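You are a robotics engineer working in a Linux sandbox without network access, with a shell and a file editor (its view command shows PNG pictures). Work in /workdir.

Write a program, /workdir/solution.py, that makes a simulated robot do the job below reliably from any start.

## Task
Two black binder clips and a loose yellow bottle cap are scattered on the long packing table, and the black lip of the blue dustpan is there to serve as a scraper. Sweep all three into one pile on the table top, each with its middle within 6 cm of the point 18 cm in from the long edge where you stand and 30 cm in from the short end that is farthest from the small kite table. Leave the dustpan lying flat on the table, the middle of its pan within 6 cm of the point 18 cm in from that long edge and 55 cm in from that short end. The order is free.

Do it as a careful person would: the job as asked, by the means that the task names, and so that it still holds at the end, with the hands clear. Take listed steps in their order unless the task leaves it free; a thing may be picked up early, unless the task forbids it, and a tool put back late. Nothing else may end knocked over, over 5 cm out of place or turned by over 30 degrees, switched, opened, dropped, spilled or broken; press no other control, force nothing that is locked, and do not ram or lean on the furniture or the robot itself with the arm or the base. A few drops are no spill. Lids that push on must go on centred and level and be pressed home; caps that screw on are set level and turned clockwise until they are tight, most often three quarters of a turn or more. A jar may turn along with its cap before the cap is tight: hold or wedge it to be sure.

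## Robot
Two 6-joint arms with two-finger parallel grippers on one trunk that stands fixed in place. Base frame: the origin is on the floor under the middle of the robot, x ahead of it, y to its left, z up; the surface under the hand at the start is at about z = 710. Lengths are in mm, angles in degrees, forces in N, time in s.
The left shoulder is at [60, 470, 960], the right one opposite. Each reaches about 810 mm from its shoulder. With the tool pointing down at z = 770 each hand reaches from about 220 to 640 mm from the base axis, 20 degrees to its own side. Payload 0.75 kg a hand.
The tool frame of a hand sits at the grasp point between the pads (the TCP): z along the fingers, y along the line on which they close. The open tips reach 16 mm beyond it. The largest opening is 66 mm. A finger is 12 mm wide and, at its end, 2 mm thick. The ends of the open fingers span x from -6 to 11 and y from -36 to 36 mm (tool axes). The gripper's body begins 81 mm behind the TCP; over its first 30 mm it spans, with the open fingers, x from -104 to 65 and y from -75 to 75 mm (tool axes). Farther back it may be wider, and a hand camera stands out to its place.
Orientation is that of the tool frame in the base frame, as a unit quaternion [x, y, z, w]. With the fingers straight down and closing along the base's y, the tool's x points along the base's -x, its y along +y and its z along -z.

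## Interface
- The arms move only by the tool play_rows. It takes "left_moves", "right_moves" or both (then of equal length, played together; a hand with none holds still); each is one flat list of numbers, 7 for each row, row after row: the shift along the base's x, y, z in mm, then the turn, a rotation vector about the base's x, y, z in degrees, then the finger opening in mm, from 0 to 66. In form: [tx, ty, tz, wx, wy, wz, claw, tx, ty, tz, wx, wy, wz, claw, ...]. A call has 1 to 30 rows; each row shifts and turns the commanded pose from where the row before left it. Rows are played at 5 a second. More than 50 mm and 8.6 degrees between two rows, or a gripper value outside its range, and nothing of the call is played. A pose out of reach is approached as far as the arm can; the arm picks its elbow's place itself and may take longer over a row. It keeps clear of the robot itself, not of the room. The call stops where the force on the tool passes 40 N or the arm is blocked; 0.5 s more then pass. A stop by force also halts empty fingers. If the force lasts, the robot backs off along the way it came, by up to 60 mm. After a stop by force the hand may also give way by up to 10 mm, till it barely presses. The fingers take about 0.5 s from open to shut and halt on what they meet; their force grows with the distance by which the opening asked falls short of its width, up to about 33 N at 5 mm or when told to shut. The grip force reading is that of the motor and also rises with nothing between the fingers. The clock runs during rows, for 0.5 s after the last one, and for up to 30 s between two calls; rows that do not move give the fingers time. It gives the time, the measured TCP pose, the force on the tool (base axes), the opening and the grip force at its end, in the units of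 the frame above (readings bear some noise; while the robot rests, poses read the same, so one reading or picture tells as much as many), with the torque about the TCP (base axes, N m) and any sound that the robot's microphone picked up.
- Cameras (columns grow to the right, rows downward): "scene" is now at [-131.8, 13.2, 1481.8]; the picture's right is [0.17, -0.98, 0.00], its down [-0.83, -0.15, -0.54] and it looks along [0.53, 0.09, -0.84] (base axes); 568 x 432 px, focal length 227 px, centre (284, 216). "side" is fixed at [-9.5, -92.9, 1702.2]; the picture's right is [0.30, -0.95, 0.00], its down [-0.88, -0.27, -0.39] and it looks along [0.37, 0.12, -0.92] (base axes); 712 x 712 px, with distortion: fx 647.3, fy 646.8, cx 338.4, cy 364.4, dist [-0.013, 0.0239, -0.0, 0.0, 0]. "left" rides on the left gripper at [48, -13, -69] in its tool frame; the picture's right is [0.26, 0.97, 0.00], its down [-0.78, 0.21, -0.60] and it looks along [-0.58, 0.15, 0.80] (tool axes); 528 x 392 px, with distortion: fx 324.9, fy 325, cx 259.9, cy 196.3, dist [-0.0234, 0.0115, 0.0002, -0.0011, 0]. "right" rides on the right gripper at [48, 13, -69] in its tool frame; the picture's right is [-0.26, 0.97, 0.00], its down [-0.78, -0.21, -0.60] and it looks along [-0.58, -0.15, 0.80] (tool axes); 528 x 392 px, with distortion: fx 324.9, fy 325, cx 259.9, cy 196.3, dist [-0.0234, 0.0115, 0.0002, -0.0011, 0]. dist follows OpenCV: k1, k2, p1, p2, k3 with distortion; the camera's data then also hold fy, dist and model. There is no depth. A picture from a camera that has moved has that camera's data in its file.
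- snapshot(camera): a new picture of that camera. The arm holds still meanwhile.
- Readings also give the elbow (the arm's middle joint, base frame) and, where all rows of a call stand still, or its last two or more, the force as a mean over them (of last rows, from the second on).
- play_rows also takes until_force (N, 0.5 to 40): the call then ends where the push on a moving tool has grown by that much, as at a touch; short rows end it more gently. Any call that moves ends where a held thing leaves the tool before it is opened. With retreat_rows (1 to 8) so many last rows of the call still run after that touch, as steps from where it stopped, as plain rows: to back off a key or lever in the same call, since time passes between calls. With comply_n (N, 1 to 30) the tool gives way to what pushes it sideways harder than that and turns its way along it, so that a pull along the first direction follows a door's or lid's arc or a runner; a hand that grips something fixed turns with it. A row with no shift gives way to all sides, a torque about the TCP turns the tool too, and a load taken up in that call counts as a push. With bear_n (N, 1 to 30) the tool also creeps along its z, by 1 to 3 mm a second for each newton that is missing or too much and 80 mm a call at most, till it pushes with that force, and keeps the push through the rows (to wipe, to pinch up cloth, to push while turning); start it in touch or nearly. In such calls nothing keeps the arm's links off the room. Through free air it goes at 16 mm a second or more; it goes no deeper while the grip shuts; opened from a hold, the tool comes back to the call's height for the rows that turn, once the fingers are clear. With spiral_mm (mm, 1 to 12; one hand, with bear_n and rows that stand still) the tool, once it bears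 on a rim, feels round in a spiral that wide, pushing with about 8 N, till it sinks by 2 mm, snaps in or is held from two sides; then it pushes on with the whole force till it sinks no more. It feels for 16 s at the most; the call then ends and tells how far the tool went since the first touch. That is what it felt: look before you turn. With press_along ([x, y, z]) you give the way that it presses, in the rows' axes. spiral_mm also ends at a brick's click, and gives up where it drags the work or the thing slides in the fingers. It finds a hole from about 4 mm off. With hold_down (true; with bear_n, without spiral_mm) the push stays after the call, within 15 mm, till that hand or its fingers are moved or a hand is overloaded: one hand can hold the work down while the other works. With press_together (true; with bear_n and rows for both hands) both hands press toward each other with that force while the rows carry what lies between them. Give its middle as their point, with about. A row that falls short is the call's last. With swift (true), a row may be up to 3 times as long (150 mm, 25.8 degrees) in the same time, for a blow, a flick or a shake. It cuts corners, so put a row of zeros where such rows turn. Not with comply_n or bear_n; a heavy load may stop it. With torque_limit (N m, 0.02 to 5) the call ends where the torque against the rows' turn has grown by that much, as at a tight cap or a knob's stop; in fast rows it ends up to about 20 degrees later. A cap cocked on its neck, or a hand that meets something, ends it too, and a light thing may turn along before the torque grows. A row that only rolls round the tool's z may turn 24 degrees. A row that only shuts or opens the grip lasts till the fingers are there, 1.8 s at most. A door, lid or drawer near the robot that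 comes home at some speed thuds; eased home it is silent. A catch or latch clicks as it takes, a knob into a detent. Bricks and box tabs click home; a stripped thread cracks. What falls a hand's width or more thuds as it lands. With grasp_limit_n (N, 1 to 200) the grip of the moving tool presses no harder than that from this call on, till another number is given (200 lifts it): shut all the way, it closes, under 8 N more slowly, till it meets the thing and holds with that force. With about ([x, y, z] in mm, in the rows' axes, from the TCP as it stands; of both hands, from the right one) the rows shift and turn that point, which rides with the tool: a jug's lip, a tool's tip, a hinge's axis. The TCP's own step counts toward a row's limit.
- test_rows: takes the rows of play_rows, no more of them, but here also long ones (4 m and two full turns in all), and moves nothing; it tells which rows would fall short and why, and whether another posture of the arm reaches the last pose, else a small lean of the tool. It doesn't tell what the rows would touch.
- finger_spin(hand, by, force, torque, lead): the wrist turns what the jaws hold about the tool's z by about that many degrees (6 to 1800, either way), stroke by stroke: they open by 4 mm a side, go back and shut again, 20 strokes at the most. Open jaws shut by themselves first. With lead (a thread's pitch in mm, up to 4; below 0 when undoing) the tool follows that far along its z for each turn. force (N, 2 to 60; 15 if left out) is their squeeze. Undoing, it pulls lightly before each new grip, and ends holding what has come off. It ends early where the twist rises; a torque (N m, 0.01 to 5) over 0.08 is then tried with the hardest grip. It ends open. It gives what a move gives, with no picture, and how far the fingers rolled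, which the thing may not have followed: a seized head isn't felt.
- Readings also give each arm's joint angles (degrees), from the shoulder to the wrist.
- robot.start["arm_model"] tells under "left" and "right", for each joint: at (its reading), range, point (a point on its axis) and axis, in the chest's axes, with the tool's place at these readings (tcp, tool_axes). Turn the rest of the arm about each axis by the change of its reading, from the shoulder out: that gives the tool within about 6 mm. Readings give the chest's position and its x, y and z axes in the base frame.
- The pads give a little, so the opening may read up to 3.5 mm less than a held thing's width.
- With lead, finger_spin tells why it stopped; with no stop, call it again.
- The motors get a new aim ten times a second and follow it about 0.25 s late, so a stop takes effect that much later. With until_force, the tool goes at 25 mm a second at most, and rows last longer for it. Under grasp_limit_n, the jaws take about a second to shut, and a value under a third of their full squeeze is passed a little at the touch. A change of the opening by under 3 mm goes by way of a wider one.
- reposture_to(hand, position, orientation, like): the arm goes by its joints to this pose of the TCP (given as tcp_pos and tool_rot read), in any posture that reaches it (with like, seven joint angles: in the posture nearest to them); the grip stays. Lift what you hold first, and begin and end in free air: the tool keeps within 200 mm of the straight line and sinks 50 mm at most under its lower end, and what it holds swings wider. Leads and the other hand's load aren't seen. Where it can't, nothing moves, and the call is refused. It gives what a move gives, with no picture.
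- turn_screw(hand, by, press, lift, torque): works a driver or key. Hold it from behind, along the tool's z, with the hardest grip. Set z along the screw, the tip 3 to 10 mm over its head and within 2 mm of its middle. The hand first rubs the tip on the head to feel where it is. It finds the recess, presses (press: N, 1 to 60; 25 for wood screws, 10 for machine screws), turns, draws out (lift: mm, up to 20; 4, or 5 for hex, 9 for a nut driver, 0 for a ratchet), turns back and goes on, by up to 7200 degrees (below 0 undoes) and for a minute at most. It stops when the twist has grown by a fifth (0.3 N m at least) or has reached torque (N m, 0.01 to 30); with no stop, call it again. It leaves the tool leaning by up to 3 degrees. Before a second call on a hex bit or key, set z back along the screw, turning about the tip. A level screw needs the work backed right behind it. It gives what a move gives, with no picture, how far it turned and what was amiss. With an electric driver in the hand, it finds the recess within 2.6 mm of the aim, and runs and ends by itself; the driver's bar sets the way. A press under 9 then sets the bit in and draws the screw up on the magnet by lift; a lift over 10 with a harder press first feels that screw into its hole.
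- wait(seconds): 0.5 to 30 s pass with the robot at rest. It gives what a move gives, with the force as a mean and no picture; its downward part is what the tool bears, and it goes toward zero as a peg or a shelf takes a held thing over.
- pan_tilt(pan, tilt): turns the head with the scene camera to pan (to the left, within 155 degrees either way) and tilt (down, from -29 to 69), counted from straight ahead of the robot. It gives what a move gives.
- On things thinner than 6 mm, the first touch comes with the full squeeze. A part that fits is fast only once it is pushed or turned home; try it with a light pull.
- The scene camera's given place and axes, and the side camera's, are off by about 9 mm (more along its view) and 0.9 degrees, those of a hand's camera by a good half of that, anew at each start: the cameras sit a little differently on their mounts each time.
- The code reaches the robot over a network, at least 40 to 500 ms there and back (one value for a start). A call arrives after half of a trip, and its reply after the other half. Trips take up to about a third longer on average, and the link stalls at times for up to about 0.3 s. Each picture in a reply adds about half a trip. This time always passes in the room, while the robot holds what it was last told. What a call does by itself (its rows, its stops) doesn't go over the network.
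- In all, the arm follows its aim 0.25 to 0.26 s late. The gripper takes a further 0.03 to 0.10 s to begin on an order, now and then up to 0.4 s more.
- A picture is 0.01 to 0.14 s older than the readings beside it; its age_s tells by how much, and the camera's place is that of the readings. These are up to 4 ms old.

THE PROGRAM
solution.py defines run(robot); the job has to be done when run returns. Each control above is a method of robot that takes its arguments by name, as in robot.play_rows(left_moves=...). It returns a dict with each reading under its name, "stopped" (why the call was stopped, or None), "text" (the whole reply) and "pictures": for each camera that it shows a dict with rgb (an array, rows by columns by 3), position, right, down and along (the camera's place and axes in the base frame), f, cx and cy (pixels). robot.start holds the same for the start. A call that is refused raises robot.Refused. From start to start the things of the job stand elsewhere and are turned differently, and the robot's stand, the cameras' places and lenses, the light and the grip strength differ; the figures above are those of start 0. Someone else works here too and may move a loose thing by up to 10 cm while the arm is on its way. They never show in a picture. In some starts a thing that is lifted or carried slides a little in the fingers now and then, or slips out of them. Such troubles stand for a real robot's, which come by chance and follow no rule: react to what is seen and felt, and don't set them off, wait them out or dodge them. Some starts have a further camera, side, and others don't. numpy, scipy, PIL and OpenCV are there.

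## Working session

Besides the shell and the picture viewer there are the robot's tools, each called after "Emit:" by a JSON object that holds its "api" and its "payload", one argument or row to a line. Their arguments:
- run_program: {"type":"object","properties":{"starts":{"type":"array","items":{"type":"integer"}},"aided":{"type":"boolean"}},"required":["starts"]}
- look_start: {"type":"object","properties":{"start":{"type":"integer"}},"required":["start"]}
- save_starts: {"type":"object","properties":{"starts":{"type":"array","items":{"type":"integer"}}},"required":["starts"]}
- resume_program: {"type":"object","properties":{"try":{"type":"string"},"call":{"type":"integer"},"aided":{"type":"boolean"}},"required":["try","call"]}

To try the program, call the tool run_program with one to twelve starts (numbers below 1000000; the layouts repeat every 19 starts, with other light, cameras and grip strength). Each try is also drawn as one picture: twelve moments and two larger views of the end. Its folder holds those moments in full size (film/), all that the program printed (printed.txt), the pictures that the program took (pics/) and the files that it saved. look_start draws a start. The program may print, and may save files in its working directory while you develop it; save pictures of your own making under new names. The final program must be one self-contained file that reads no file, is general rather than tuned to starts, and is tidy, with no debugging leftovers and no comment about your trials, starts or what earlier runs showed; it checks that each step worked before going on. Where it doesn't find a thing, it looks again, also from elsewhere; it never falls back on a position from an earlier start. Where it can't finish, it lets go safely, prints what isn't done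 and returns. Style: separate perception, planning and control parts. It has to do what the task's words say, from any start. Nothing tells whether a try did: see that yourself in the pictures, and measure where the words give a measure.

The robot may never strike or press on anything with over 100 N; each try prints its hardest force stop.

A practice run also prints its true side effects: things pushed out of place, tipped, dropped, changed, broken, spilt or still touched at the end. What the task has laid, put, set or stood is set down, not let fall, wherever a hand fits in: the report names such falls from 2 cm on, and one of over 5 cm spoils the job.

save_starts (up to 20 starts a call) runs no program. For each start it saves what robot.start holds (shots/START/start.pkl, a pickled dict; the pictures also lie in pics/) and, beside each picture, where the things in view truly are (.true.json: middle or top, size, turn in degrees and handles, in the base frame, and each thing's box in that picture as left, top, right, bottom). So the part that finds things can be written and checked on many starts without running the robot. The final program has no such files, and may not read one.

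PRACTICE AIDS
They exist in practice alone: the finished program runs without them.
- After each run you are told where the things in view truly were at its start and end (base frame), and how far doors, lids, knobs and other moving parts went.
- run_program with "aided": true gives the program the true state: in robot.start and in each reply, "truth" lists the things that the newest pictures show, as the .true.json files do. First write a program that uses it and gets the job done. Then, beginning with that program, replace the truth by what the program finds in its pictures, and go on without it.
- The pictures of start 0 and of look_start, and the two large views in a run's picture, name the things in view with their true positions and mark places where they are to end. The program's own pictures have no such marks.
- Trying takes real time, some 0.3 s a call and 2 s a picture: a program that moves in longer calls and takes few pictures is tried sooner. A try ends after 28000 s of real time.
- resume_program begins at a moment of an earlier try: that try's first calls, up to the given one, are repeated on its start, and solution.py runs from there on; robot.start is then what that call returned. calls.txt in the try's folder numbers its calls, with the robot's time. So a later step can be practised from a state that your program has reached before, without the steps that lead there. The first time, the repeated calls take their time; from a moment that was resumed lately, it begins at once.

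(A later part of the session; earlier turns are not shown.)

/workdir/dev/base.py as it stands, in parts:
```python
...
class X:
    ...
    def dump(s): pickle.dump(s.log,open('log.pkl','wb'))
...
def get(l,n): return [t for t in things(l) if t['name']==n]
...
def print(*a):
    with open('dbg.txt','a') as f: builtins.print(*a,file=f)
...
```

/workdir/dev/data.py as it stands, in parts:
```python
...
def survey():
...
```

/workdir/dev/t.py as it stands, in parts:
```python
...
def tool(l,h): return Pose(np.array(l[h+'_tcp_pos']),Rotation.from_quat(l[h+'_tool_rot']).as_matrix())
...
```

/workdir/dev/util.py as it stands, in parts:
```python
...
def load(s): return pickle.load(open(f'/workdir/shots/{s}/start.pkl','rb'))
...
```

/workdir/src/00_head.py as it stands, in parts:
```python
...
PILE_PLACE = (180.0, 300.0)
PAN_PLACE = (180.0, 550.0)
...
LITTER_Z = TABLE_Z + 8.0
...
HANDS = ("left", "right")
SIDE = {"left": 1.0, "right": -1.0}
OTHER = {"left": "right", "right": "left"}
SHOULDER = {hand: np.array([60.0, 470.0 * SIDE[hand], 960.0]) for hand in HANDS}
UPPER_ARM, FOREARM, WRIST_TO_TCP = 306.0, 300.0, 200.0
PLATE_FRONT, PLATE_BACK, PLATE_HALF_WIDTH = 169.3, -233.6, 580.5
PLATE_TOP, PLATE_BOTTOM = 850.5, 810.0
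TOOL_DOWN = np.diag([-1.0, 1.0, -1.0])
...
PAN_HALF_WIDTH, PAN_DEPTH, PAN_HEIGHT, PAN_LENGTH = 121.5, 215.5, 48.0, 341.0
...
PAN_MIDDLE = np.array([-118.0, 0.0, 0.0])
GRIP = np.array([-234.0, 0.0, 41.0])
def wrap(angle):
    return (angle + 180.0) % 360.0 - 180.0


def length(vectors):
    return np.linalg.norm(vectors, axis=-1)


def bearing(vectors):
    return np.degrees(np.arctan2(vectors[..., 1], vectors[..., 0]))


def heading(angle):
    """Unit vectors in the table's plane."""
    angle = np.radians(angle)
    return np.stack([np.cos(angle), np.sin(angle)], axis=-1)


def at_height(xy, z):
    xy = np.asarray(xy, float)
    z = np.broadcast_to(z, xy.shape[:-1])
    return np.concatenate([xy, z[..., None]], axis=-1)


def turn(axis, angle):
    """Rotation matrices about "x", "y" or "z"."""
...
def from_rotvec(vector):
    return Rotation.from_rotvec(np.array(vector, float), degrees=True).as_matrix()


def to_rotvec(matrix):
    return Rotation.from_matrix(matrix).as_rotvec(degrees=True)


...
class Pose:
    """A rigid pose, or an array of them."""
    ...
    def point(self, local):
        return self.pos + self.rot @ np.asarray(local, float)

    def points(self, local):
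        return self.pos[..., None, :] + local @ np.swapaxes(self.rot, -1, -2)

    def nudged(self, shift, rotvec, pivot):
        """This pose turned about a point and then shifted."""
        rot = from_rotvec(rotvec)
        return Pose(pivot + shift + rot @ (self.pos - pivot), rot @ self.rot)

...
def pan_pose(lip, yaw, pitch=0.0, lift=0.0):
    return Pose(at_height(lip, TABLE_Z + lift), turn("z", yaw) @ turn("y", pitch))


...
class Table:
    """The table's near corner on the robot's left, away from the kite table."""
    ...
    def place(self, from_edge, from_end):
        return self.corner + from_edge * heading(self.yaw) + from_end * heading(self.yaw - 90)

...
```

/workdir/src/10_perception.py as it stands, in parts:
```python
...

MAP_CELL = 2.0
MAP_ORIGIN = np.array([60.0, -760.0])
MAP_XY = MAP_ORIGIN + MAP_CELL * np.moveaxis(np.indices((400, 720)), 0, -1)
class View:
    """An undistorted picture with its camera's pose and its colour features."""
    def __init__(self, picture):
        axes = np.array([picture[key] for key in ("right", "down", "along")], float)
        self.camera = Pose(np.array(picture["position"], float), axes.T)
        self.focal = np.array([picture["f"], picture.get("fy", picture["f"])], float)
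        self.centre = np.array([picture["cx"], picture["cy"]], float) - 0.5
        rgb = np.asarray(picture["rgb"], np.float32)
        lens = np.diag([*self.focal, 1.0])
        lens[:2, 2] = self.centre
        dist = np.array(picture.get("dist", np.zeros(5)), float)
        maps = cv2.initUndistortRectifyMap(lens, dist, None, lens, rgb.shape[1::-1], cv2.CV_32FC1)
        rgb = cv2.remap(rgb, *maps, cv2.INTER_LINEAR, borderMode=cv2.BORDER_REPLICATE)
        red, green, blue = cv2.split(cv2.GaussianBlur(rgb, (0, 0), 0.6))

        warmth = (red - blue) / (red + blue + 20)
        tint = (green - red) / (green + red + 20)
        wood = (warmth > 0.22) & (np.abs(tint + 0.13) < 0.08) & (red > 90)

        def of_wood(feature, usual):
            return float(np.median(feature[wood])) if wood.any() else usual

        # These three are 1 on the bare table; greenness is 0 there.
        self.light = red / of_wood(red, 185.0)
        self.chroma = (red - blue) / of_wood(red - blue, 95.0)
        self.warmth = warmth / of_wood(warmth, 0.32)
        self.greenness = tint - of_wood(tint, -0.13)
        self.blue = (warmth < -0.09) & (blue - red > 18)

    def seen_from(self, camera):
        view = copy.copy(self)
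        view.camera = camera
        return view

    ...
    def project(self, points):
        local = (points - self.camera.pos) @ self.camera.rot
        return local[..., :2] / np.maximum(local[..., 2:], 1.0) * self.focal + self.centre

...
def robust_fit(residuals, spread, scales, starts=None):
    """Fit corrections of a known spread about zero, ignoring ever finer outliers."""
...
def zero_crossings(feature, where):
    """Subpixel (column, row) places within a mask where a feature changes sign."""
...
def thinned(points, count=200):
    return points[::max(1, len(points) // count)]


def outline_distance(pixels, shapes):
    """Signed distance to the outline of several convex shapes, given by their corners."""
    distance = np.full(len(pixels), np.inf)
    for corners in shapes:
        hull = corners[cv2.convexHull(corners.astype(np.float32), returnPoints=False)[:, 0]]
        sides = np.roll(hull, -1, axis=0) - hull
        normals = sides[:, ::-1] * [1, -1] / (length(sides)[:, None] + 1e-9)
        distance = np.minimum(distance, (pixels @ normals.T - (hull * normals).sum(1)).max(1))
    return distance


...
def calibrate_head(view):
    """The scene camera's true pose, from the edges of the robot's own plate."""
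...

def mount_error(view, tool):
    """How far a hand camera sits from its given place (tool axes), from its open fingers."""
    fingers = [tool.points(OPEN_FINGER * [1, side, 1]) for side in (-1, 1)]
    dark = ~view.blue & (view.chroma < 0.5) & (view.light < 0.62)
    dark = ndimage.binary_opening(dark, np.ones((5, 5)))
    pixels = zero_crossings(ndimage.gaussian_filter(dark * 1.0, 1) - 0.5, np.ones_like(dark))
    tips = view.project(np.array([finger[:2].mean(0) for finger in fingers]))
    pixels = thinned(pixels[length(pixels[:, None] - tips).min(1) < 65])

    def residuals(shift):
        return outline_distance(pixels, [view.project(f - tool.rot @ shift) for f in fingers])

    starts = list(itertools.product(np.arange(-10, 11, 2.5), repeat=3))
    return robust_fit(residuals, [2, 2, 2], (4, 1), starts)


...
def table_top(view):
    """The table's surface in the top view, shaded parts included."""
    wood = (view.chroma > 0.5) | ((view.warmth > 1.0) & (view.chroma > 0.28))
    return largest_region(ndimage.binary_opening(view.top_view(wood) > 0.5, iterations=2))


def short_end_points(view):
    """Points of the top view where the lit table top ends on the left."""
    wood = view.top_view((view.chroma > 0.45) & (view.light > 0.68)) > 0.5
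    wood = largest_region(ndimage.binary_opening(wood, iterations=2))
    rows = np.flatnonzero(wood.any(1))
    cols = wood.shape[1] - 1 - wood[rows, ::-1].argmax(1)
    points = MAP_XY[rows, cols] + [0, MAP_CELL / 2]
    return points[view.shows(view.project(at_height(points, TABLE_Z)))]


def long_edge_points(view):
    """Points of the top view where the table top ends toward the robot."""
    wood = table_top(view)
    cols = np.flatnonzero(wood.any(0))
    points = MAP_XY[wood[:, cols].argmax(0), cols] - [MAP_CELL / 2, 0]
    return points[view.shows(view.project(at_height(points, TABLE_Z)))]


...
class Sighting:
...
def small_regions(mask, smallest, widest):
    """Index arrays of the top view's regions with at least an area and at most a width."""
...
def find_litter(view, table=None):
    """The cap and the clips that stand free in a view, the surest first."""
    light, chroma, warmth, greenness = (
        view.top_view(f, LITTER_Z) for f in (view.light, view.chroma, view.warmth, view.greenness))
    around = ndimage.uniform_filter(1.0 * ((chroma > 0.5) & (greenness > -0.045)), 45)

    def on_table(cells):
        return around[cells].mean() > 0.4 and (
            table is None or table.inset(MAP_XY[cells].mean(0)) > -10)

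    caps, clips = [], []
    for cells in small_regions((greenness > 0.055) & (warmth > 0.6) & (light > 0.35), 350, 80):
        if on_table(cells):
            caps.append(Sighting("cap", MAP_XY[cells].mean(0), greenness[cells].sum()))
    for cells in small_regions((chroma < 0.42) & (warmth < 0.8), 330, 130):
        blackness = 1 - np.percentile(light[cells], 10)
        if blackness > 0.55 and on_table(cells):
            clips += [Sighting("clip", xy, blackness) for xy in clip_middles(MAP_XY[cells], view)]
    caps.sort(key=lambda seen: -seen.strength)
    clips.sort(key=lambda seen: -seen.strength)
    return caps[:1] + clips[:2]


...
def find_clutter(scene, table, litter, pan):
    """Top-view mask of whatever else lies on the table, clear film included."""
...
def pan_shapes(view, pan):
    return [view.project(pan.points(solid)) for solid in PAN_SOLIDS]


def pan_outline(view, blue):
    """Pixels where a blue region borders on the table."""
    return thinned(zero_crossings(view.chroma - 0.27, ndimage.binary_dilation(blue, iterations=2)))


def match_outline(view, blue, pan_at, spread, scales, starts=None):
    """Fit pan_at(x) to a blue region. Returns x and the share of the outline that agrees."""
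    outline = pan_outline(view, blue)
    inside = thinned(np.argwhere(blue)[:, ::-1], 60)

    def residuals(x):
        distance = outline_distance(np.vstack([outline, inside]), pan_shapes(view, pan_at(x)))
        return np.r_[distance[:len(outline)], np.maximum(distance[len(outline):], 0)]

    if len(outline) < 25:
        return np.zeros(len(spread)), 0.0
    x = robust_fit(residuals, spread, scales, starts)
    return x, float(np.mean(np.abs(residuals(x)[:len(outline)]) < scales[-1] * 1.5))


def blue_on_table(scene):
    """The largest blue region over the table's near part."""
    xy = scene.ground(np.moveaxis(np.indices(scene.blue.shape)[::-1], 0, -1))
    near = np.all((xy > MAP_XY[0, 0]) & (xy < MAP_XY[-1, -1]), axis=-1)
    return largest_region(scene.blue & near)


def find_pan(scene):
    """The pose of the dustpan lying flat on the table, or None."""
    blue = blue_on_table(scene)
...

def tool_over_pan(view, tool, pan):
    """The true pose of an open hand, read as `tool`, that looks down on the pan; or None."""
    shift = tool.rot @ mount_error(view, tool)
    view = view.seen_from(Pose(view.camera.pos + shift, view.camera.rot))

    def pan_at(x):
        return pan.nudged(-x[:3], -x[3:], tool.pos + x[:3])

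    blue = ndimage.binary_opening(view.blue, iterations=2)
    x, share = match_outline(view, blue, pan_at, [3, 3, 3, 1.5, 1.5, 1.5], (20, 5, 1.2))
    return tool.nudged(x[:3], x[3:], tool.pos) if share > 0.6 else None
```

View /workdir/pics/a.png

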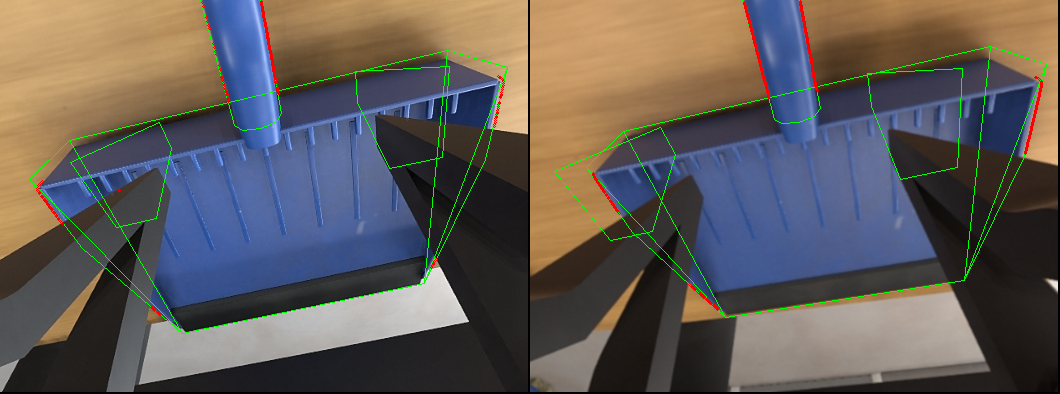

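```bash
cd /workdir; python3 - <<'E'
p='src/10_perception.py'; s=open(p).read()
def rep(a,b):
    global s
    assert a in s,a
    s=s.replace(a,b)
rep("""        self.blue = (warmth < -0.09) & (blue - red > 18)
""","""        self.blue = (warmth < -0.09) & (blue - red > 18)
        self.bluish = (warmth < 0.02) & (blue - green > 0.075 * (blue + green + 20))
        self.black = ~self.blue & (self.chroma < 0.5) & (self.light < 0.62)
""")
rep("""        distance = np.minimum(distance, (pixels @ normals.T - (hull * normals).sum(1)).max(1))
""","""        normals = np.vstack([normals, np.eye(2), -np.eye(2)])
        distance = np.minimum(distance, (pixels @ normals.T - (hull @ normals.T).max(0)).max(1))
""")
rep('''def mount_error(view, tool):
    """How far a hand camera sits from its given place (tool axes), from its open fingers."""
''','''def calibrate_hand(view, tool, finger_mask):
    """A hand camera's view, moved to where its open fingers show it to sit."""
''')
rep("""    dark = ~view.blue & (view.chroma < 0.5) & (view.light < 0.62)
    dark = ndimage.binary_opening(dark, np.ones((5, 5)))
""","""    dark = ndimage.binary_opening(finger_mask, np.ones((5, 5)))
""")
rep("view.project(f - tool.rot @ shift)","view.project(f - shift)")
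rep("    return robust_fit(residuals, [2, 2, 2], (4, 1), starts)","    return view.nudged(np.r_[robust_fit(residuals, [2, 2, 2], (4, 1), starts), np.zeros(3)])")
rep("((view.warmth > 1.0) & (view.chroma > 0.28))","((view.warmth > 0.85) & (view.chroma > 0.26))")
rep("[0, MAP_CELL / 2]","[0, EDGE_BEVEL]"); rep("[MAP_CELL / 2, 0]","[EDGE_BEVEL, 0]")
rep("MAP_CELL = 2.0\n","EDGE_BEVEL = 5.0\nMAP_CELL = 2.0\n")
rep("small_regions((chroma < 0.42) & (warmth < 0.8), 330, 130)","small_regions((light < 0.5) | (chroma < 0.3), 300, 130)")
rep("if blackness > 0.55 and on_table(cells):","if blackness > 0.58 and np.median(greenness[cells]) > 0.02 and on_table(cells):")
a=s.index("def pan_outline"); b=s.index("def blue_on_table")
s=s[:a]+'''def match_outline(view, blue, pan_at, spread, scales, starts=None):
    """Fit pan_at(x) to a blue region. Returns x and the share of its outline that agrees."""
    background = np.maximum(view.chroma - 0.3, np.where(view.blue, -1, view.light - 0.62))
    blue_outline = zero_crossings(background, ndimage.binary_dilation(blue, iterations=2))
    if len(blue_outline) < 25:
        return np.zeros(len(spread)), 0.0
    inside = thinned(np.argwhere(blue)[:, ::-1], 60)

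    def distance(pixels, x):
        return outline_distance(pixels, pan_shapes(view, pan_at(x)))

    def fit(outline, scales, starts):
        pixels = np.vstack([inside, thinned(outline)])
        least = np.where(np.arange(len(pixels)) < len(inside), 0.0, -np.inf)
        return robust_fit(lambda x: np.maximum(distance(pixels, x), least), spread, scales, starts)

    x = fit(blue_outline, scales, starts)
    # The black lip's edge is told from other dark things by lying on the first fit.
    edges = zero_crossings(background, ndimage.maximum_filter(blue, 41))
    x = fit(edges[np.abs(distance(edges, x)) < 4 * scales[-1]], scales[-1:], [x])
    return x, float(np.mean(np.abs(distance(blue_outline, x)) < 1.5 * scales[-1]))


'''+s[b:]
a=s.index("def tool_over_pan")
s=s[:a]+'''def tool_over_pan(view, tool, pan):
    """The true pose of a hand, read as `tool`, whose camera looks down on the pan; or None."""
    def pan_at(x):
        return pan.nudged(-x[:3], -x[3:], tool.pos + x[:3])

    blue = ndimage.binary_opening(view.blue | view.bluish, iterations=2)
    blue = ndimage.binary_propagation(view.blue & blue, mask=blue)
    x, share = match_outline(view, blue, pan_at, [3, 3, 3, 1.5, 1.5, 1.5], (20, 5, 1.2))
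    believable = share > 0.55 and length(x[:3]) < 20 and length(x[3:]) < 16
    return tool.nudged(x[:3], x[3:], tool.pos) if believable else None


def held_pan_error(scene, pan):
    """How the held pan differs from where it is thought to hang, or None if it is not seen.

    Returns a shift, a turn about the grip, and a further swing about the hinge.
    """
    grip = pan.point(GRIP)

    def parts(x):
        return x[:3], pan.rot @ [x[3], 0, x[4]], x[5]

    def pan_at(x):
        shift, rotvec, swing = parts(x)
        return pan.nudged(0, pan.rot[:, 1] * swing, grip).nudged(shift, rotvec, grip)

    blue = scene.blue.copy()
    blue[blue] = outline_distance(np.argwhere(blue)[:, ::-1], pan_shapes(scene, pan)) < 35
    starts = [[0, 0, 0, roll, 0, swing] for roll in (-10, 0, 10) for swing in range(-20, 41, 5)]
    x, share = match_outline(scene, blue, pan_at, [2, 2, 2, 1.2, 1.2, 6], (4, 0.7), starts)
    return parts(x) if share > 0.6 else None


'''
open(p,'w').write(s)
E
sed -i 's/850.5, 810.0/850.5, 800.0/' src/00_head.py
cat > src/20_planning.py <<'E'
# =============================================================================
# Planning
# =============================================================================

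# The hinge angle is the pan's pitch plus the tool's lean away from the lip.
HANGING = 40.0          # usual hinge angle at which the handle rests against the hand
HINGE_PLAY = 9.0        # kept free while the lip is on the table
HOVER = 62.0            # the lip's height between strokes
ABOVE_GRIP = 80.0       # the open hand's height over the handle
MAX_REACH = 586.0       # from the shoulder to the wrist
PLATE_GAP = 20.0

# For each kind of thing: its reach from its visible middle (a clip has wires),
# how far short of the pile's point it is left, and how far off it may end.
THING_REACH = {"cap": 17.0, "clip": 40.0}
STOP_SHORT = {"cap": 22.0, "clip": 16.0}
IN_PILE = {"cap": 45.0, "clip": 36.0}
PAN_IN_PLACE = 45.0

HAND_POINTS = np.array(list(itertools.product((-104, -45, 10, 65), (-75, 0, 75), (-81, -125))))
PAN_POINTS = np.array(
    [(-x, side * PAN_HALF_WIDTH, top * min(PAN_HEIGHT, 0.3 * x))
     for x in np.linspace(0, PAN_DEPTH, 6) for side in (-1, 1) for top in (0, 1)]
    + [(-x, 0, z) for x in (260, 300, PAN_LENGTH) for z in (35, 62)])
TRAY_POINTS = np.array(list(itertools.product(
    np.linspace(-PAN_DEPTH, 0, 6), np.linspace(-PAN_HALF_WIDTH, PAN_HALF_WIDTH, 7), [0])))
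UP = np.array([0.0, 0.0, 1.0])


@dataclass
class World:
    """What is known of the table and the things on it."""
    table: Table
    clutter: np.ndarray
    litter: list

    @property
    def pile(self):
        return self.table.place(*PILE_PLACE)

    @property
    def pan_goal(self):
        return self.table.place(*PAN_PLACE)

    def strays(self):
        return [t for t in self.litter if length(t.xy - self.pile) > IN_PILE[t.kind]]

    def pan_in_place(self, pan):
        return length(pan.point(PAN_MIDDLE)[:2] - self.pan_goal) < PAN_IN_PLACE

    def cluttered(self, xy):
        cells = np.round((xy - MAP_ORIGIN) / MAP_CELL).astype(int)
        cells = np.clip(cells, 0, np.array(self.clutter.shape) - 1)
        return self.clutter[cells[..., 0], cells[..., 1]]


def combinations(*choices):
    """One flat array for each list of choices, together running through them all."""
    return [a.ravel().astype(float) for a in np.meshgrid(*choices, indexing="ij")]


def lack(value, wanted):
    return np.maximum(wanted - value, 0.0)


# -------------------------------------------------------------------- arms ---

def tool_holding(pan, hinge):
    return Pose(pan.point(GRIP), pan.rot @ turn("y", -hinge) @ TOOL_DOWN)


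def pan_held_by(tool, hinge):
    rot = tool.rot @ TOOL_DOWN @ turn("y", hinge)
    return Pose(tool.pos - rot @ GRIP, rot)


def raised(pose, height):
    return Pose(pose.pos + height * UP, pose.rot)


def lookout(hand, x, y):
    """A tool pose whose camera looks down and inward along the table's near strip."""
    side = SIDE[hand]
    rot = turn("y", 16.0) @ turn("z", -105.0 * side) @ turn("y", 5.0) @ TOOL_DOWN
    return Pose(np.array([x, side * y, 1045.0]), rot)


PARKED = {hand: lookout(hand, 385.0, 410.0) for hand in HANDS}
LOOKOUTS = {hand: [lookout(hand, 330.0, 230.0), lookout(hand, 470.0, 260.0)] for hand in HANDS}


def posture(hand, tool):
    """The elbow, the wrist and the wrist's roll, bend and twist for tool poses."""
    wrist = tool.point([0, 0, -WRIST_TO_TCP])
    arm = wrist - SHOULDER[hand]
    span = np.clip(length(arm), 50.0, UPPER_ARM + FOREARM - 0.1)
    rise = np.arctan2(arm[..., 2], length(arm[..., :2])) + np.arccos(
        (UPPER_ARM ** 2 + span ** 2 - FOREARM ** 2) / (2 * UPPER_ARM * span))
    outward = heading(bearing(arm))
    elbow = SHOULDER[hand] + UPPER_ARM * at_height(outward * np.cos(rise)[..., None], np.sin(rise))
    forearm = (wrist - elbow) / length(wrist - elbow)[..., None]
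    sideways = at_height(heading(bearing(arm) + 90), 0.0)
    fingers = tool.rot[..., 2]
    roll = np.arctan2((fingers * sideways).sum(-1), (fingers * np.cross(sideways, forearm)).sum(-1))
    local = (forearm[..., None, :] @ tool.rot)[..., 0, :]
    bend = np.arccos(np.clip(local[..., 2], -1, 1))
    twist = np.arctan2(-local[..., 1], -local[..., 0])
    return elbow, wrist, np.degrees(roll), np.degrees(bend), np.degrees(twist)


def trunk_gap(points):
    """The least distance of points from the plate, its legs and the arms' bases."""
    x, y, z = np.moveaxis(points, -1, 0)
    ahead, off_level = x - PLATE_FRONT, np.maximum(PLATE_BOTTOM - z, z - PLATE_TOP)
    plate = np.where((ahead > 0) & (off_level > 0), np.hypot(ahead, off_level),
                     np.maximum(ahead, off_level))
    posts = np.where((np.abs(y) > 330) | (z < PLATE_BOTTOM), x - 110.0, np.inf)
    return np.minimum(plate, posts).min(-1)


def hands_gap(tool, other_tool):
    return length(tool.point([0, 0, -100]) - other_tool.point([0, 0, -100])) - 260.0


def slack(hand, tool, pan=None):
    """Roughly how many mm tool poses stay from every limit; below 0 they are not allowed."""
    _, wrist, roll, bend, twist = posture(hand, tool)
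    span = length(wrist - SHOULDER[hand])
    limits = [MAX_REACH - span, length(wrist[..., :2] - SHOULDER[hand][:2]) - 150,
              3 * (70 - np.abs(roll)), 3 * (bend - 12), 3 * (121 - bend), 3 * (166 - np.abs(twist)),
              trunk_gap(tool.points(HAND_POINTS)) - PLATE_GAP / 2,
              hands_gap(tool, PARKED[OTHER[hand]])]
    if pan is not None:
        limits.append(trunk_gap(pan.points(PAN_POINTS)) - PLATE_GAP)
    return np.min(limits, axis=0)


def between(hand, start, end, step, turn_step):
    """Tool poses from just after start to end, turning the way that the wrist can."""
    def wound_yaw(tool):
        _, wrist, _, _, twist = posture(hand, tool)
        near = bearing(wrist - SHOULDER[hand]) + twist
        return near + wrap(tool.yaw - near)

    yaws = wound_yaw(start), wound_yaw(end)
    tilt = turn("z", -yaws[0]) @ start.rot
    change = to_rotvec(turn("z", -yaws[1]) @ end.rot @ tilt.T)
    count = int(max(length(end.pos - start.pos) / step,
                    length(change + (yaws[1] - yaws[0]) * UP) / turn_step)) + 1
    share = np.arange(1, count + 1) / count
    return Pose(start.pos + np.outer(share, end.pos - start.pos),
                turn("z", np.interp(share, [0, 1], yaws)) @ from_rotvec(np.outer(share, change)) @ tilt)


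def plan_carry(hand, start, end, hinge):
    """Waypoints that take the hanging pan from one tool pose to another, or None."""
    def slack_at(tools):
        return np.min(slack(hand, tools, pan_held_by(tools, hinge)))

    def slack_along(way):
        return min(slack_at(between(hand, a, b, 30, 10)) for a, b in zip([start] + way, way))

    hubs = [np.array([x, SIDE[hand] * y]) for x in (330, 380, 430, 480) for y in (40, 130, 220, 310)]
    hubs.sort(key=lambda hub: length(hub - start.pos[:2]) + length(hub - end.pos[:2]))
    ways = [[end]] + [[Pose(at_height(hub, p.pos[2]), p.rot) for p in (start, end)] + [end]
                      for hub in hubs]
    for wanted in (15.0, 0.0):
        for way in ways:
            if slack_along(way) >= min(wanted, slack_at(start), slack_at(end)) - 3:
                return way
    return None


def hiding(hand, tool, pan, eye, places):
    """How deep (mm) the arm and the pan reach into the lines of sight to places."""
    elbow, wrist, *_ = posture(hand, tool)
    links = [elbow + share * (end - elbow) for end in (wrist, SHOULDER[hand])
             for share in np.linspace(0, 1, 5)]
    balls = [(np.stack(links, axis=-2), 65.0), (tool.points(HAND_POINTS), 40.0),
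             (pan.points(np.vstack([TRAY_POINTS, PAN_POINTS])), 50.0)]
    depth = np.zeros(tool.pos.shape[:-1])
    for xy in places:
        sight = at_height(xy, LITTER_Z) - eye
        sight /= length(sight)
        depth += np.max([lack(length(np.cross(centres - eye, sight)).min(-1), radius)
                         for centres, radius in balls], axis=0)
    return depth


def plan_stand_aside(world, hand, tool, hinge, eye, places):
    """Waypoints to a near pose in which the hanging pan hides none of the places."""
    if hiding(hand, tool, pan_held_by(tool, hinge), eye, places) == 0:
        return []
    x, y, yaw, pitch = combinations(range(280, 561, 40), SIDE[hand] * np.arange(-80, 481, 40),
                                    tool.yaw + np.arange(-120, 121, 30), (30, 45))
    hanging = tool_holding(pan_pose(np.c_[x, y], yaw, pitch, HOVER), hinge)
    tools = Pose(np.c_[x, y, hanging.pos[:, 2]], hanging.rot)
    pans = pan_held_by(tools, hinge)
    cost = (length(tools.pos - tool.pos) + 2.5 * np.abs(yaw - tool.yaw)
            + 25 * hiding(hand, tools, pans, eye, places)
            + 8 * lack(world.table.inset(pans.point([-150, 0, 0])[:, :2]), 90))
    cost[slack(hand, tools, pans) < 15] = np.inf
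    ways = (plan_carry(hand, tool, tools[i], hinge) for i in np.argsort(cost)[:8])
    return next((way for way in ways if way), [])


# ----------------------------------------------------------------- strokes ---

@dataclass
class Stroke:
    """One straight pass of the lip over the table."""
    score: float
    start: np.ndarray
    end: np.ndarray
    yaw: float
    pitch: float
    hover_pitch: float
    expected: list

    def lip_at(self, travel):
        return self.start + travel * heading(bearing(self.end - self.start))

    def on_table(self, lip, hinge):
        return tool_holding(pan_pose(lip, self.yaw, self.pitch), hinge - HINGE_PLAY)

    def in_air(self, lip, hinge, lift=HOVER):
        return tool_holding(pan_pose(lip, self.yaw, self.hover_pitch, lift), hinge)


BACK_OFF = 22.0


def work_left(world, thing, xy):
    """A cost for a thing lying at xy: one more stroke unless it is well inside the pile."""
    distance = length(xy - world.pile)
    return 0.6 * distance + 90 * np.clip((distance - IN_PILE[thing.kind] + 14) / 14, 0, 1)


def plan_stroke(world, hand, hinge, target, done=()):
    """The best stroke of a hand that brings a thing nearer to the pile, or None."""
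    to_pile = world.pile - target.xy
    veer, share, offset, pitch, drawn = combinations(
        (0, -5, 5, -11, 11, -20, 20, -32, 32, -45, 45, -60, 60), (1, 0.65, 0.35),
        (0, -30, 30, -55, 55, -80, 80), (30, 36, 42, 49, 56), (0, 1))
    course = bearing(to_pile) + veer
    ahead, across = heading(course), heading(course + 90)
    yaw = wrap(course + 180 * drawn)
    hover_pitch = pitch + HINGE_PLAY * (1 - drawn)

    # The pan's underside meets a thing sooner than the lip's edge does.
    overhang = 15.0 / np.tan(np.radians(pitch))
    contact = 17.0 + drawn * overhang
    run_up = THING_REACH[target.kind] + 18.0 + drawn * overhang
    travel = run_up - contact + share * (ahead @ to_pile - STOP_SHORT[target.kind])
    start = target.xy - ahead * run_up[:, None] + across * offset[:, None]
    end = start + ahead * travel[:, None]

    allowed = np.ones(len(yaw), bool)
    score = -0.004 * offset ** 2 - 0.06 * (pitch - 39 - 6 * drawn) ** 2 - 5 * drawn
    expected = []
    for thing in world.litter:
        along = ((thing.xy - start) * ahead).sum(1)
        beside = np.abs(((thing.xy - start) * across).sum(1)) - PAN_HALF_WIDTH
        reach = THING_REACH[thing.kind]
        under_pan = (along > 0) == (drawn > 0)
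        landing = np.hypot(lack(under_pan * overhang, np.abs(along)), np.maximum(beside, 0))
        allowed &= landing > 25
        score -= 4 * lack(landing, reach + 12)
        shove = np.where((along > 0) & (beside < 28), lack(along, travel + contact), 0.0)
        grazed = (shove > 0) & (beside > -30)
        after = thing.xy + ahead * (shove * ~grazed)[:, None]
        score += work_left(world, thing, thing.xy) - work_left(world, thing, after)
        score -= grazed * np.minimum(shove, 40)
        allowed &= (shove == 0) | (world.table.inset(thing.xy + ahead * shove[:, None])
                                   > min(60, world.table.inset(thing.xy)))
        if thing is target:
            allowed &= length(after - world.pile) < length(to_pile) - 10
        expected.append(after)

    lip = start[:, None] + across[:, None] * np.linspace(-125, 125, 21)[:, None]
    swept = lip[:, None] + (end - start)[:, None, None] * np.linspace(0, 1, 12)[:, None, None]
    score -= world.cluttered(swept).mean((1, 2)) * 250 * np.abs(travel) / 35
    overboard = (world.table.inset(lip) < 8).mean(1)
    allowed &= (overboard < 0.6) | (drawn > 0)
    score -= overboard * np.where(drawn > 0, 20, 50)
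    for earlier in done:
        score -= 30 * ((length(start - earlier.start) < 25) & (np.abs(wrap(yaw - earlier.yaw)) < 15))

    room = np.inf
    for lips, air_lips in ((start, start), (end, end - BACK_OFF * ahead)):
        for pans, angle in ((pan_pose(lips, yaw, pitch), hinge - HINGE_PLAY),
                            (pan_pose(air_lips, yaw, hover_pitch, HOVER), hinge)):
            room = np.minimum(room, slack(hand, tool_holding(pans, angle), pans))
    score = np.where(allowed & (room >= 0), score - lack(room, 20), -np.inf)
    i = np.argmax(score)
    if not np.isfinite(score[i]):
        return None
    return Stroke(score[i], start[i], end[i], yaw[i], pitch[i], hover_pitch[i],
                  [after[i] for after in expected])


def choose_stroke(world, hand, hinge, done, loyalty):
    """The hand's best stroke, leaving out things that the other does better by `loyalty`."""
    strokes = []
    for thing in world.strays():
        own = plan_stroke(world, hand, hinge, thing, done)
        other = own and plan_stroke(world, OTHER[hand], HANGING, thing, done)
        if own and (other is None or own.score > other.score - loyalty):
            strokes.append(own)
    return max(strokes, key=lambda stroke: stroke.score, default=None)


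# ------------------------------------------------- picking up, laying down ---

@dataclass
class Rest:
    """Where the pan lies, and how a hand gets it up from there or down to there."""
    lip: np.ndarray
    yaw: np.ndarray
    lean: np.ndarray
    slide: np.ndarray   # away from the plate, before the pan's rear comes up

    def __getitem__(self, index):
        return Rest(self.lip[index], self.yaw[index], self.lean[index], self.slide[index])

    def stages(self, hinge):
        """Pairs of tool and pan poses, from lying flat to hanging."""
        out = self.lip + np.multiply.outer(self.slide, [1.0, 0.0])
        steepest = hinge - self.lean
        stages = []
        for lip, pitch, lift in ((self.lip, 0.0, 0), (self.lip, 4.0, 0), (out, 6.0, 0),
                                 (out, 3 + steepest / 2, 0), (out, steepest, 0), (out, steepest, HOVER)):
            pan = pan_pose(lip, self.yaw, pitch, lift)
            stages.append((tool_holding(pan, pitch + self.lean), pan))
        return stages

    def slack(self, hand, hinge):
        stages = self.stages(hinge)
        return np.min([slack(hand, raised(stages[0][0], ABOVE_GRIP))]
                      + [slack(hand, *stage) for stage in stages], axis=0)

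    def effort(self):
        return 0.03 * (self.lean - 8) ** 2 + 0.15 * self.slide

    def litter_gap(self, litter):
        """The least distance between the tray and the things, all along the slide."""
        gap = np.full(np.shape(self.yaw), np.inf)
        for thing, share in itertools.product(litter, (0, 0.5, 1)):
            away = thing.xy - self.lip - np.multiply.outer(self.slide, [share, 0])
            along = np.abs((away * heading(self.yaw)).sum(-1) + PAN_DEPTH / 2)
            beside = np.abs((away * heading(self.yaw + 90)).sum(-1))
            distance = np.hypot(lack(PAN_DEPTH / 2, along), lack(PAN_HALF_WIDTH, beside))
            gap = np.minimum(gap, distance - THING_REACH[thing.kind])
        return gap


LEANS = (-12, 0, 8, 16, 24)
SLIDES = (0, 35, 70, 120)


def plan_rests(world, hand, hinge, lips, yaws):
    """For each flat pose of the pan, a hand's best Rest and its cost (inf if there is none)."""
    index, lean, slide = combinations(range(len(yaws)), LEANS, SLIDES)
    rests = Rest(lips[index.astype(int)], yaws[index.astype(int)], lean, slide)
    room = rests.slack(hand, hinge)
    cost = rests.effort() + 1.5 * lack(room, 25) + 2 * lack(rests.litter_gap(world.litter), 15)
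    cost = np.where(room >= 0, cost, np.inf).reshape(len(yaws), -1)
    return rests[np.arange(len(yaws)) * cost.shape[1] + cost.argmin(1)], cost.min(1)


def plan_pick_up(world, hand, pan):
    rests, cost = plan_rests(world, hand, HANGING, pan.pos[None, :2], np.array([pan.yaw]))
    return rests[0] if np.isfinite(cost[0]) else None


def plan_lay_down(world, hand, hinge, taker=None):
    """Where to lay the pan: at its goal, or near it for a hand to take again; or None."""
    offsets = np.arange(-24, 25, 12) if taker is None else np.arange(-160, 161, 32)
    dx, dy, yaws = combinations(offsets, offsets, range(-180, 180, 15))
    lips = world.pan_goal + np.c_[dx, dy] - PAN_MIDDLE[0] * heading(yaws)
    pans = pan_pose(lips, yaws)
    trays = pans.points(TRAY_POINTS)[..., :2]
    inset = world.table.inset(trays).min(1)
    gap = Rest(lips, yaws, 0 * yaws, 0 * yaws).litter_gap(world.litter)
    cost = (np.hypot(dx, dy) * (1.2 if taker is None else 0.1) + lack(inset, 25)
            + 600 * world.cluttered(trays).mean(1))
    for thing in world.litter:
        cost += 0.4 * lack(length(pans.point([-300, 0, 0])[:, :2] - thing.xy), 90)
    free = np.flatnonzero((inset > 0) & (gap > 8))
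    if not len(free):
        return None
    rests, own_cost = plan_rests(world, hand, hinge, lips[free], yaws[free])
    cost = cost[free] + own_cost
    if taker is not None:
        cost += plan_rests(world, taker, HANGING, lips[free], yaws[free])[1]
    return rests[np.argmin(cost)] if np.isfinite(cost.min()) else None


E
cat src/[0-9]*.py > dev/sol.py; cd dev; cat > sim.py <<'E'
from sol import *
from data import *
import time,sys,pickle,os
np.set_printoptions(suppress=True,precision=0,linewidth=200)
if not os.path.exists('worlds.pkl'):
    W=[]
    for k,D in survey().items():
        v=View(D['scene_ahead']); v=v.seen_from(calibrate_head(v)); T={(t['name'],tuple(t.get('centre',[]))):t for n in D if isinstance(D[n],dict) and n!='start' for t in D[n]['truth']}.values()
        tb=(np.array([D['xe'],D['ye']],float),0.); L=[('cap' if t['name']=='lid' else 'clip',np.array(t['centre'][:2]),1) for t in T if t['name'] in('lid','binder clip')]
        pan=find_pan(v); W.append((tb,find_clutter(v,Table(*tb),[l[1] for l in L],pan),L,pan.pos[:2],pan.yaw))
    pickle.dump(W,open('worlds.pkl','wb'))
W=pickle.load(open('worlds.pkl','rb')); eye=np.array([-142,0,1471.])
def sim(w,pan):
    out=[]; hand='right'; hold=False; n=0; done=[]
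    for it in range(25):
        if not hold:
            if not w.strays() and w.pan_in_place(pan): return out,True
            r=plan_pick_up(w,hand,pan)
            if r is None: hand=OTHER[hand]; r=plan_pick_up(w,hand,pan)
            if r is None: return out+['NOPICK %s %d'%(pan.point([-171,0,0])[:2],pan.yaw)],False
            out.append('%s(l%d s%d)'%(hand[0].upper(),r.lean,r.slide)); tool=r.stages(40)[-1][0]; hold=True; n+=1; continue
        pl=[t.xy for t in w.litter]; way=plan_stand_aside(w,hand,tool,40,eye,pl)
        if way: tool=way[-1]; out.append('v%d'%hiding(hand,tool,pan_held_by(tool,40),eye,pl))
        s=choose_stroke(w,hand,40,done,30 if n==1 else 150); r=None
        if s is None:
            r=None if w.strays() else plan_lay_down(w,hand,40)
            if r is None: r=plan_lay_down(w,hand,40,OTHER[hand])
            if r is None: s=choose_stroke(w,hand,40,done,1e9); out.append('forced')
            if r is None and s is None: return out+['STUCK'],False
        way=plan_carry(hand,tool,s.in_air(s.start,40) if s else r.stages(40)[-1][0],40)
        if way is None: out.append('NOWAY')
        elif len(way)>1: out.append('hub')
        if s:
            mv=''.join(str(i) for i,(t,e) in enumerate(zip(w.litter,s.expected)) if length(t.xy-e)>1)
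            for t,e in zip(w.litter,s.expected): t.xy=e
            dr=abs(wrap(bearing(s.end-s.start)-s.yaw))>90
            lip=s.start+heading(s.yaw+90)*np.linspace(-121,121,41)[:,None]; ar=w.cluttered(lip+(s.end-s.start)*np.linspace(0,1,40)[:,None,None]).mean()*243*length(s.end-s.start)
            out.append('%s%s:%d/p%d/sc%d%s'%('drag' if dr else 'push',mv,bearing(s.end-s.start),s.pitch,s.score,'/A%d'%ar if ar>50 else '')); tool=s.in_air(s.lip_at(length(s.end-s.start)-22),40); done.append(s)
        else:
            pan=pan_pose(r.lip,r.yaw); out.append('lay%s y%d l%d s%d'%(pan.point(PAN_MIDDLE)[:2]-w.pan_goal,r.yaw,r.lean,r.slide)); hold=False; hand=OTHER[hand]
    return out,False
if __name__=='__main__':
  for k,(tb,c,L,lip,yaw) in enumerate(W):
    t=time.time(); out,ok=sim(World(Table(*tb),c,[Sighting(*l) for l in sorted(L,key=lambda l:(l[0],-l[1][1]))]),pan_pose(lip,yaw)); print(k,ok,'%.1fs'%(time.time()-t),' '.join(out))
E
python3 sim.py
```

```text
0 True 1.3s R(l8 s0) lay[  0. -32.] y-90 l0 s0 L(l24 s0) v0 drag1:-77/p49/sc178/A131 v0 drag02:58/p42/sc144 v0 drag2:134/p36/sc144 v0 lay[0. 0.] y-60 l16 s0
1 True 0.9s R(l8 s0) hub push02:136/p49/sc157 drag1:-78/p36/sc-45 v0 drag01:2/p56/sc116 v0 hub push0:88/p36/sc139 v0 lay[0. 0.] y-180 l8 s0
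2 True 1.5s R(l8 s35) drag2:148/p36/sc144 v0 push0:58/p49/sc113 v0 lay[ 0. 32.] y-60 l8 s0 L(l24 s0) v0 drag1:-64/p56/sc120 v0 hub lay[ 0. 24.] y-60 l24 s0
3 True 1.4s R(l8 s35) push02:118/p30/sc208 v0 lay[ 32. -32.] y-75 l0 s0 L(l24 s0) push1:-101/p36/sc173/A67 drag0:36/p42/sc138 v0 lay[0. 0.] y-60 l16 s0
4 True 1.5s R(l0 s70) push02:123/p36/sc212 lay[0. 0.] y-90 l8 s0 L(l24 s0) push1:-127/p36/sc114/A266 drag0:35/p42/sc114 v0 lay[0. 0.] y-75 l24 s35
5 True 1.5s R(l8 s0) lay[0. 0.] y-90 l-12 s0 L(l24 s0) v0 drag1:-70/p49/sc180 v0 drag0:53/p42/sc147 v0 drag2:172/p36/sc78/A495 v0 lay[0. 0.] y-60 l16 s0
6 True 1.2s R(l8 s0) lay[  0. -96.] y-60 l8 s0 L(l16 s0) v0 drag2:130/p36/sc182 v0 drag1:-56/p42/sc160 v0 drag0:53/p42/sc147 v0 lay[0. 0.] y-60 l8 s0
7 True 1.4s R(l8 s35) drag2:169/p42/sc65 v0 lay[0. 0.] y-90 l8 s0 L(l24 s0) hub drag0:58/p42/sc128 v0 push1:-109/p36/sc117/A1348 lay[0. 0.] y-75 l24 s35
8 True 1.7s R(l8 s0) drag2:145/p36/sc34 v0 push02:114/p30/sc128 lay[0. 0.] y-75 l8 s0 L(l24 s0) drag1:-74/p49/sc199 v0 hub drag0:27/p49/sc135 v0 lay[0. 0.] y-60 l24 s0
9 True 1.6s R(l8 s0) push02:124/p36/sc182 lay[0. 0.] y-75 l8 s0 L(l24 s0) hub drag0:37/p49/sc137 v0 drag1:-5/p42/sc4 v0 push1:-91/p36/sc135 v0 lay[0. 0.] y-60 l24 s0
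10 True 1.5s R(l8 s35) push02:129/p36/sc144 lay[0. 0.] y-90 l8 s0 L(l24 s0) hub drag0:46/p42/sc119 v0 push1:-105/p36/sc110 lay[0. 0.] y-75 l24 s35
11 True 1.4s R(l8 s0) lay[-32.   0.] y-90 l8 s0 L(l24 s0) v0 push1:-101/p36/sc184 drag0:48/p42/sc144 v0 drag2:137/p30/sc140 v0 lay[0. 0.] y-60 l24 s0
12 True 1.6s R(l8 s35) push2:119/p30/sc38/A59 lay[ 32. -32.] y-75 l0 s0 L(l24 s0) v0 push1:-96/p36/sc164 drag0:53/p42/sc147 v0 drag2:132/p42/sc134 v0 lay[0. 0.] y-60 l16 s0
13 True 1.3s R(l8 s35) lay[  0. -32.] y-90 l0 s0 L(l24 s0) v0 drag1:-71/p49/sc185 v0 drag2:137/p30/sc162 v0 drag0:53/p42/sc147 v0 lay[0. 0.] y-60 l16 s0
14 True 1.4s R(l0 s0) drag02:133/p56/sc154 v0 push0:55/p49/sc109 v0 lay[ 0. 32.] y-60 l8 s0 L(l24 s0) v0 drag1:-64/p56/sc150/A500 v0 hub lay[ 0. 24.] y-60 l24 s0
15 True 1.2s R(l8 s0) push02:58/p30/sc126 v0 lay[-0.  0.] y-15 l8 s0 L(l24 s0) v0 drag2:138/p36/sc142 v0 drag1:-19/p56/sc130 v0 lay[0. 0.] y-60 l16 s0
16 True 1.6s R(l8 s35) lay[0. 0.] y-90 l8 s0 L(l24 s0) v0 drag0:58/p42/sc128 v0 drag1:-66/p56/sc87/A2076 v0 drag2:178/p30/sc53/A1724 v0 lay[0. 0.] y-75 l24 s35
17 False 8.1s R(l8 s35) push02:127/p36/sc166 lay[ 32. -32.] y-90 l8 s35 L(l16 s0) push1:-106/p30/sc34/A3630 lay[ 32. -32.] y-90 l16 s0 R(l8 s35) lay[ 32. -32.] y-90 l8 s35 L(l16 s0) lay[ 32. -32.] y-90 l16 s0 R(l8 s35) lay[ 32. -32.] y-90 l8 s35 L(l16 s0) lay[ 32. -32.] y-90 l16 s0 R(l8 s35) lay[ 32. -32.] y-90 l8 s35 L(l16 s0) lay[ 32. -32.] y-90 l16 s0 R(l8 s35) lay[ 32. -32.] y-90 l8 s35 L(l16 s0) lay[ 32. -32.] y-90 l16 s0 R(l8 s35) lay[ 32. -32.] y-90 l8 s35 L(l16 s0)
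18 True 1.3s R(l0 s0) lay[  0. -32.] y-90 l0 s0 L(l24 s0) v0 drag2:136/p36/sc148 v0 drag0:53/p42/sc147 v0 drag1:-51/p49/sc114/A111 v0 lay[0. 0.] y-60 l16 s0
```

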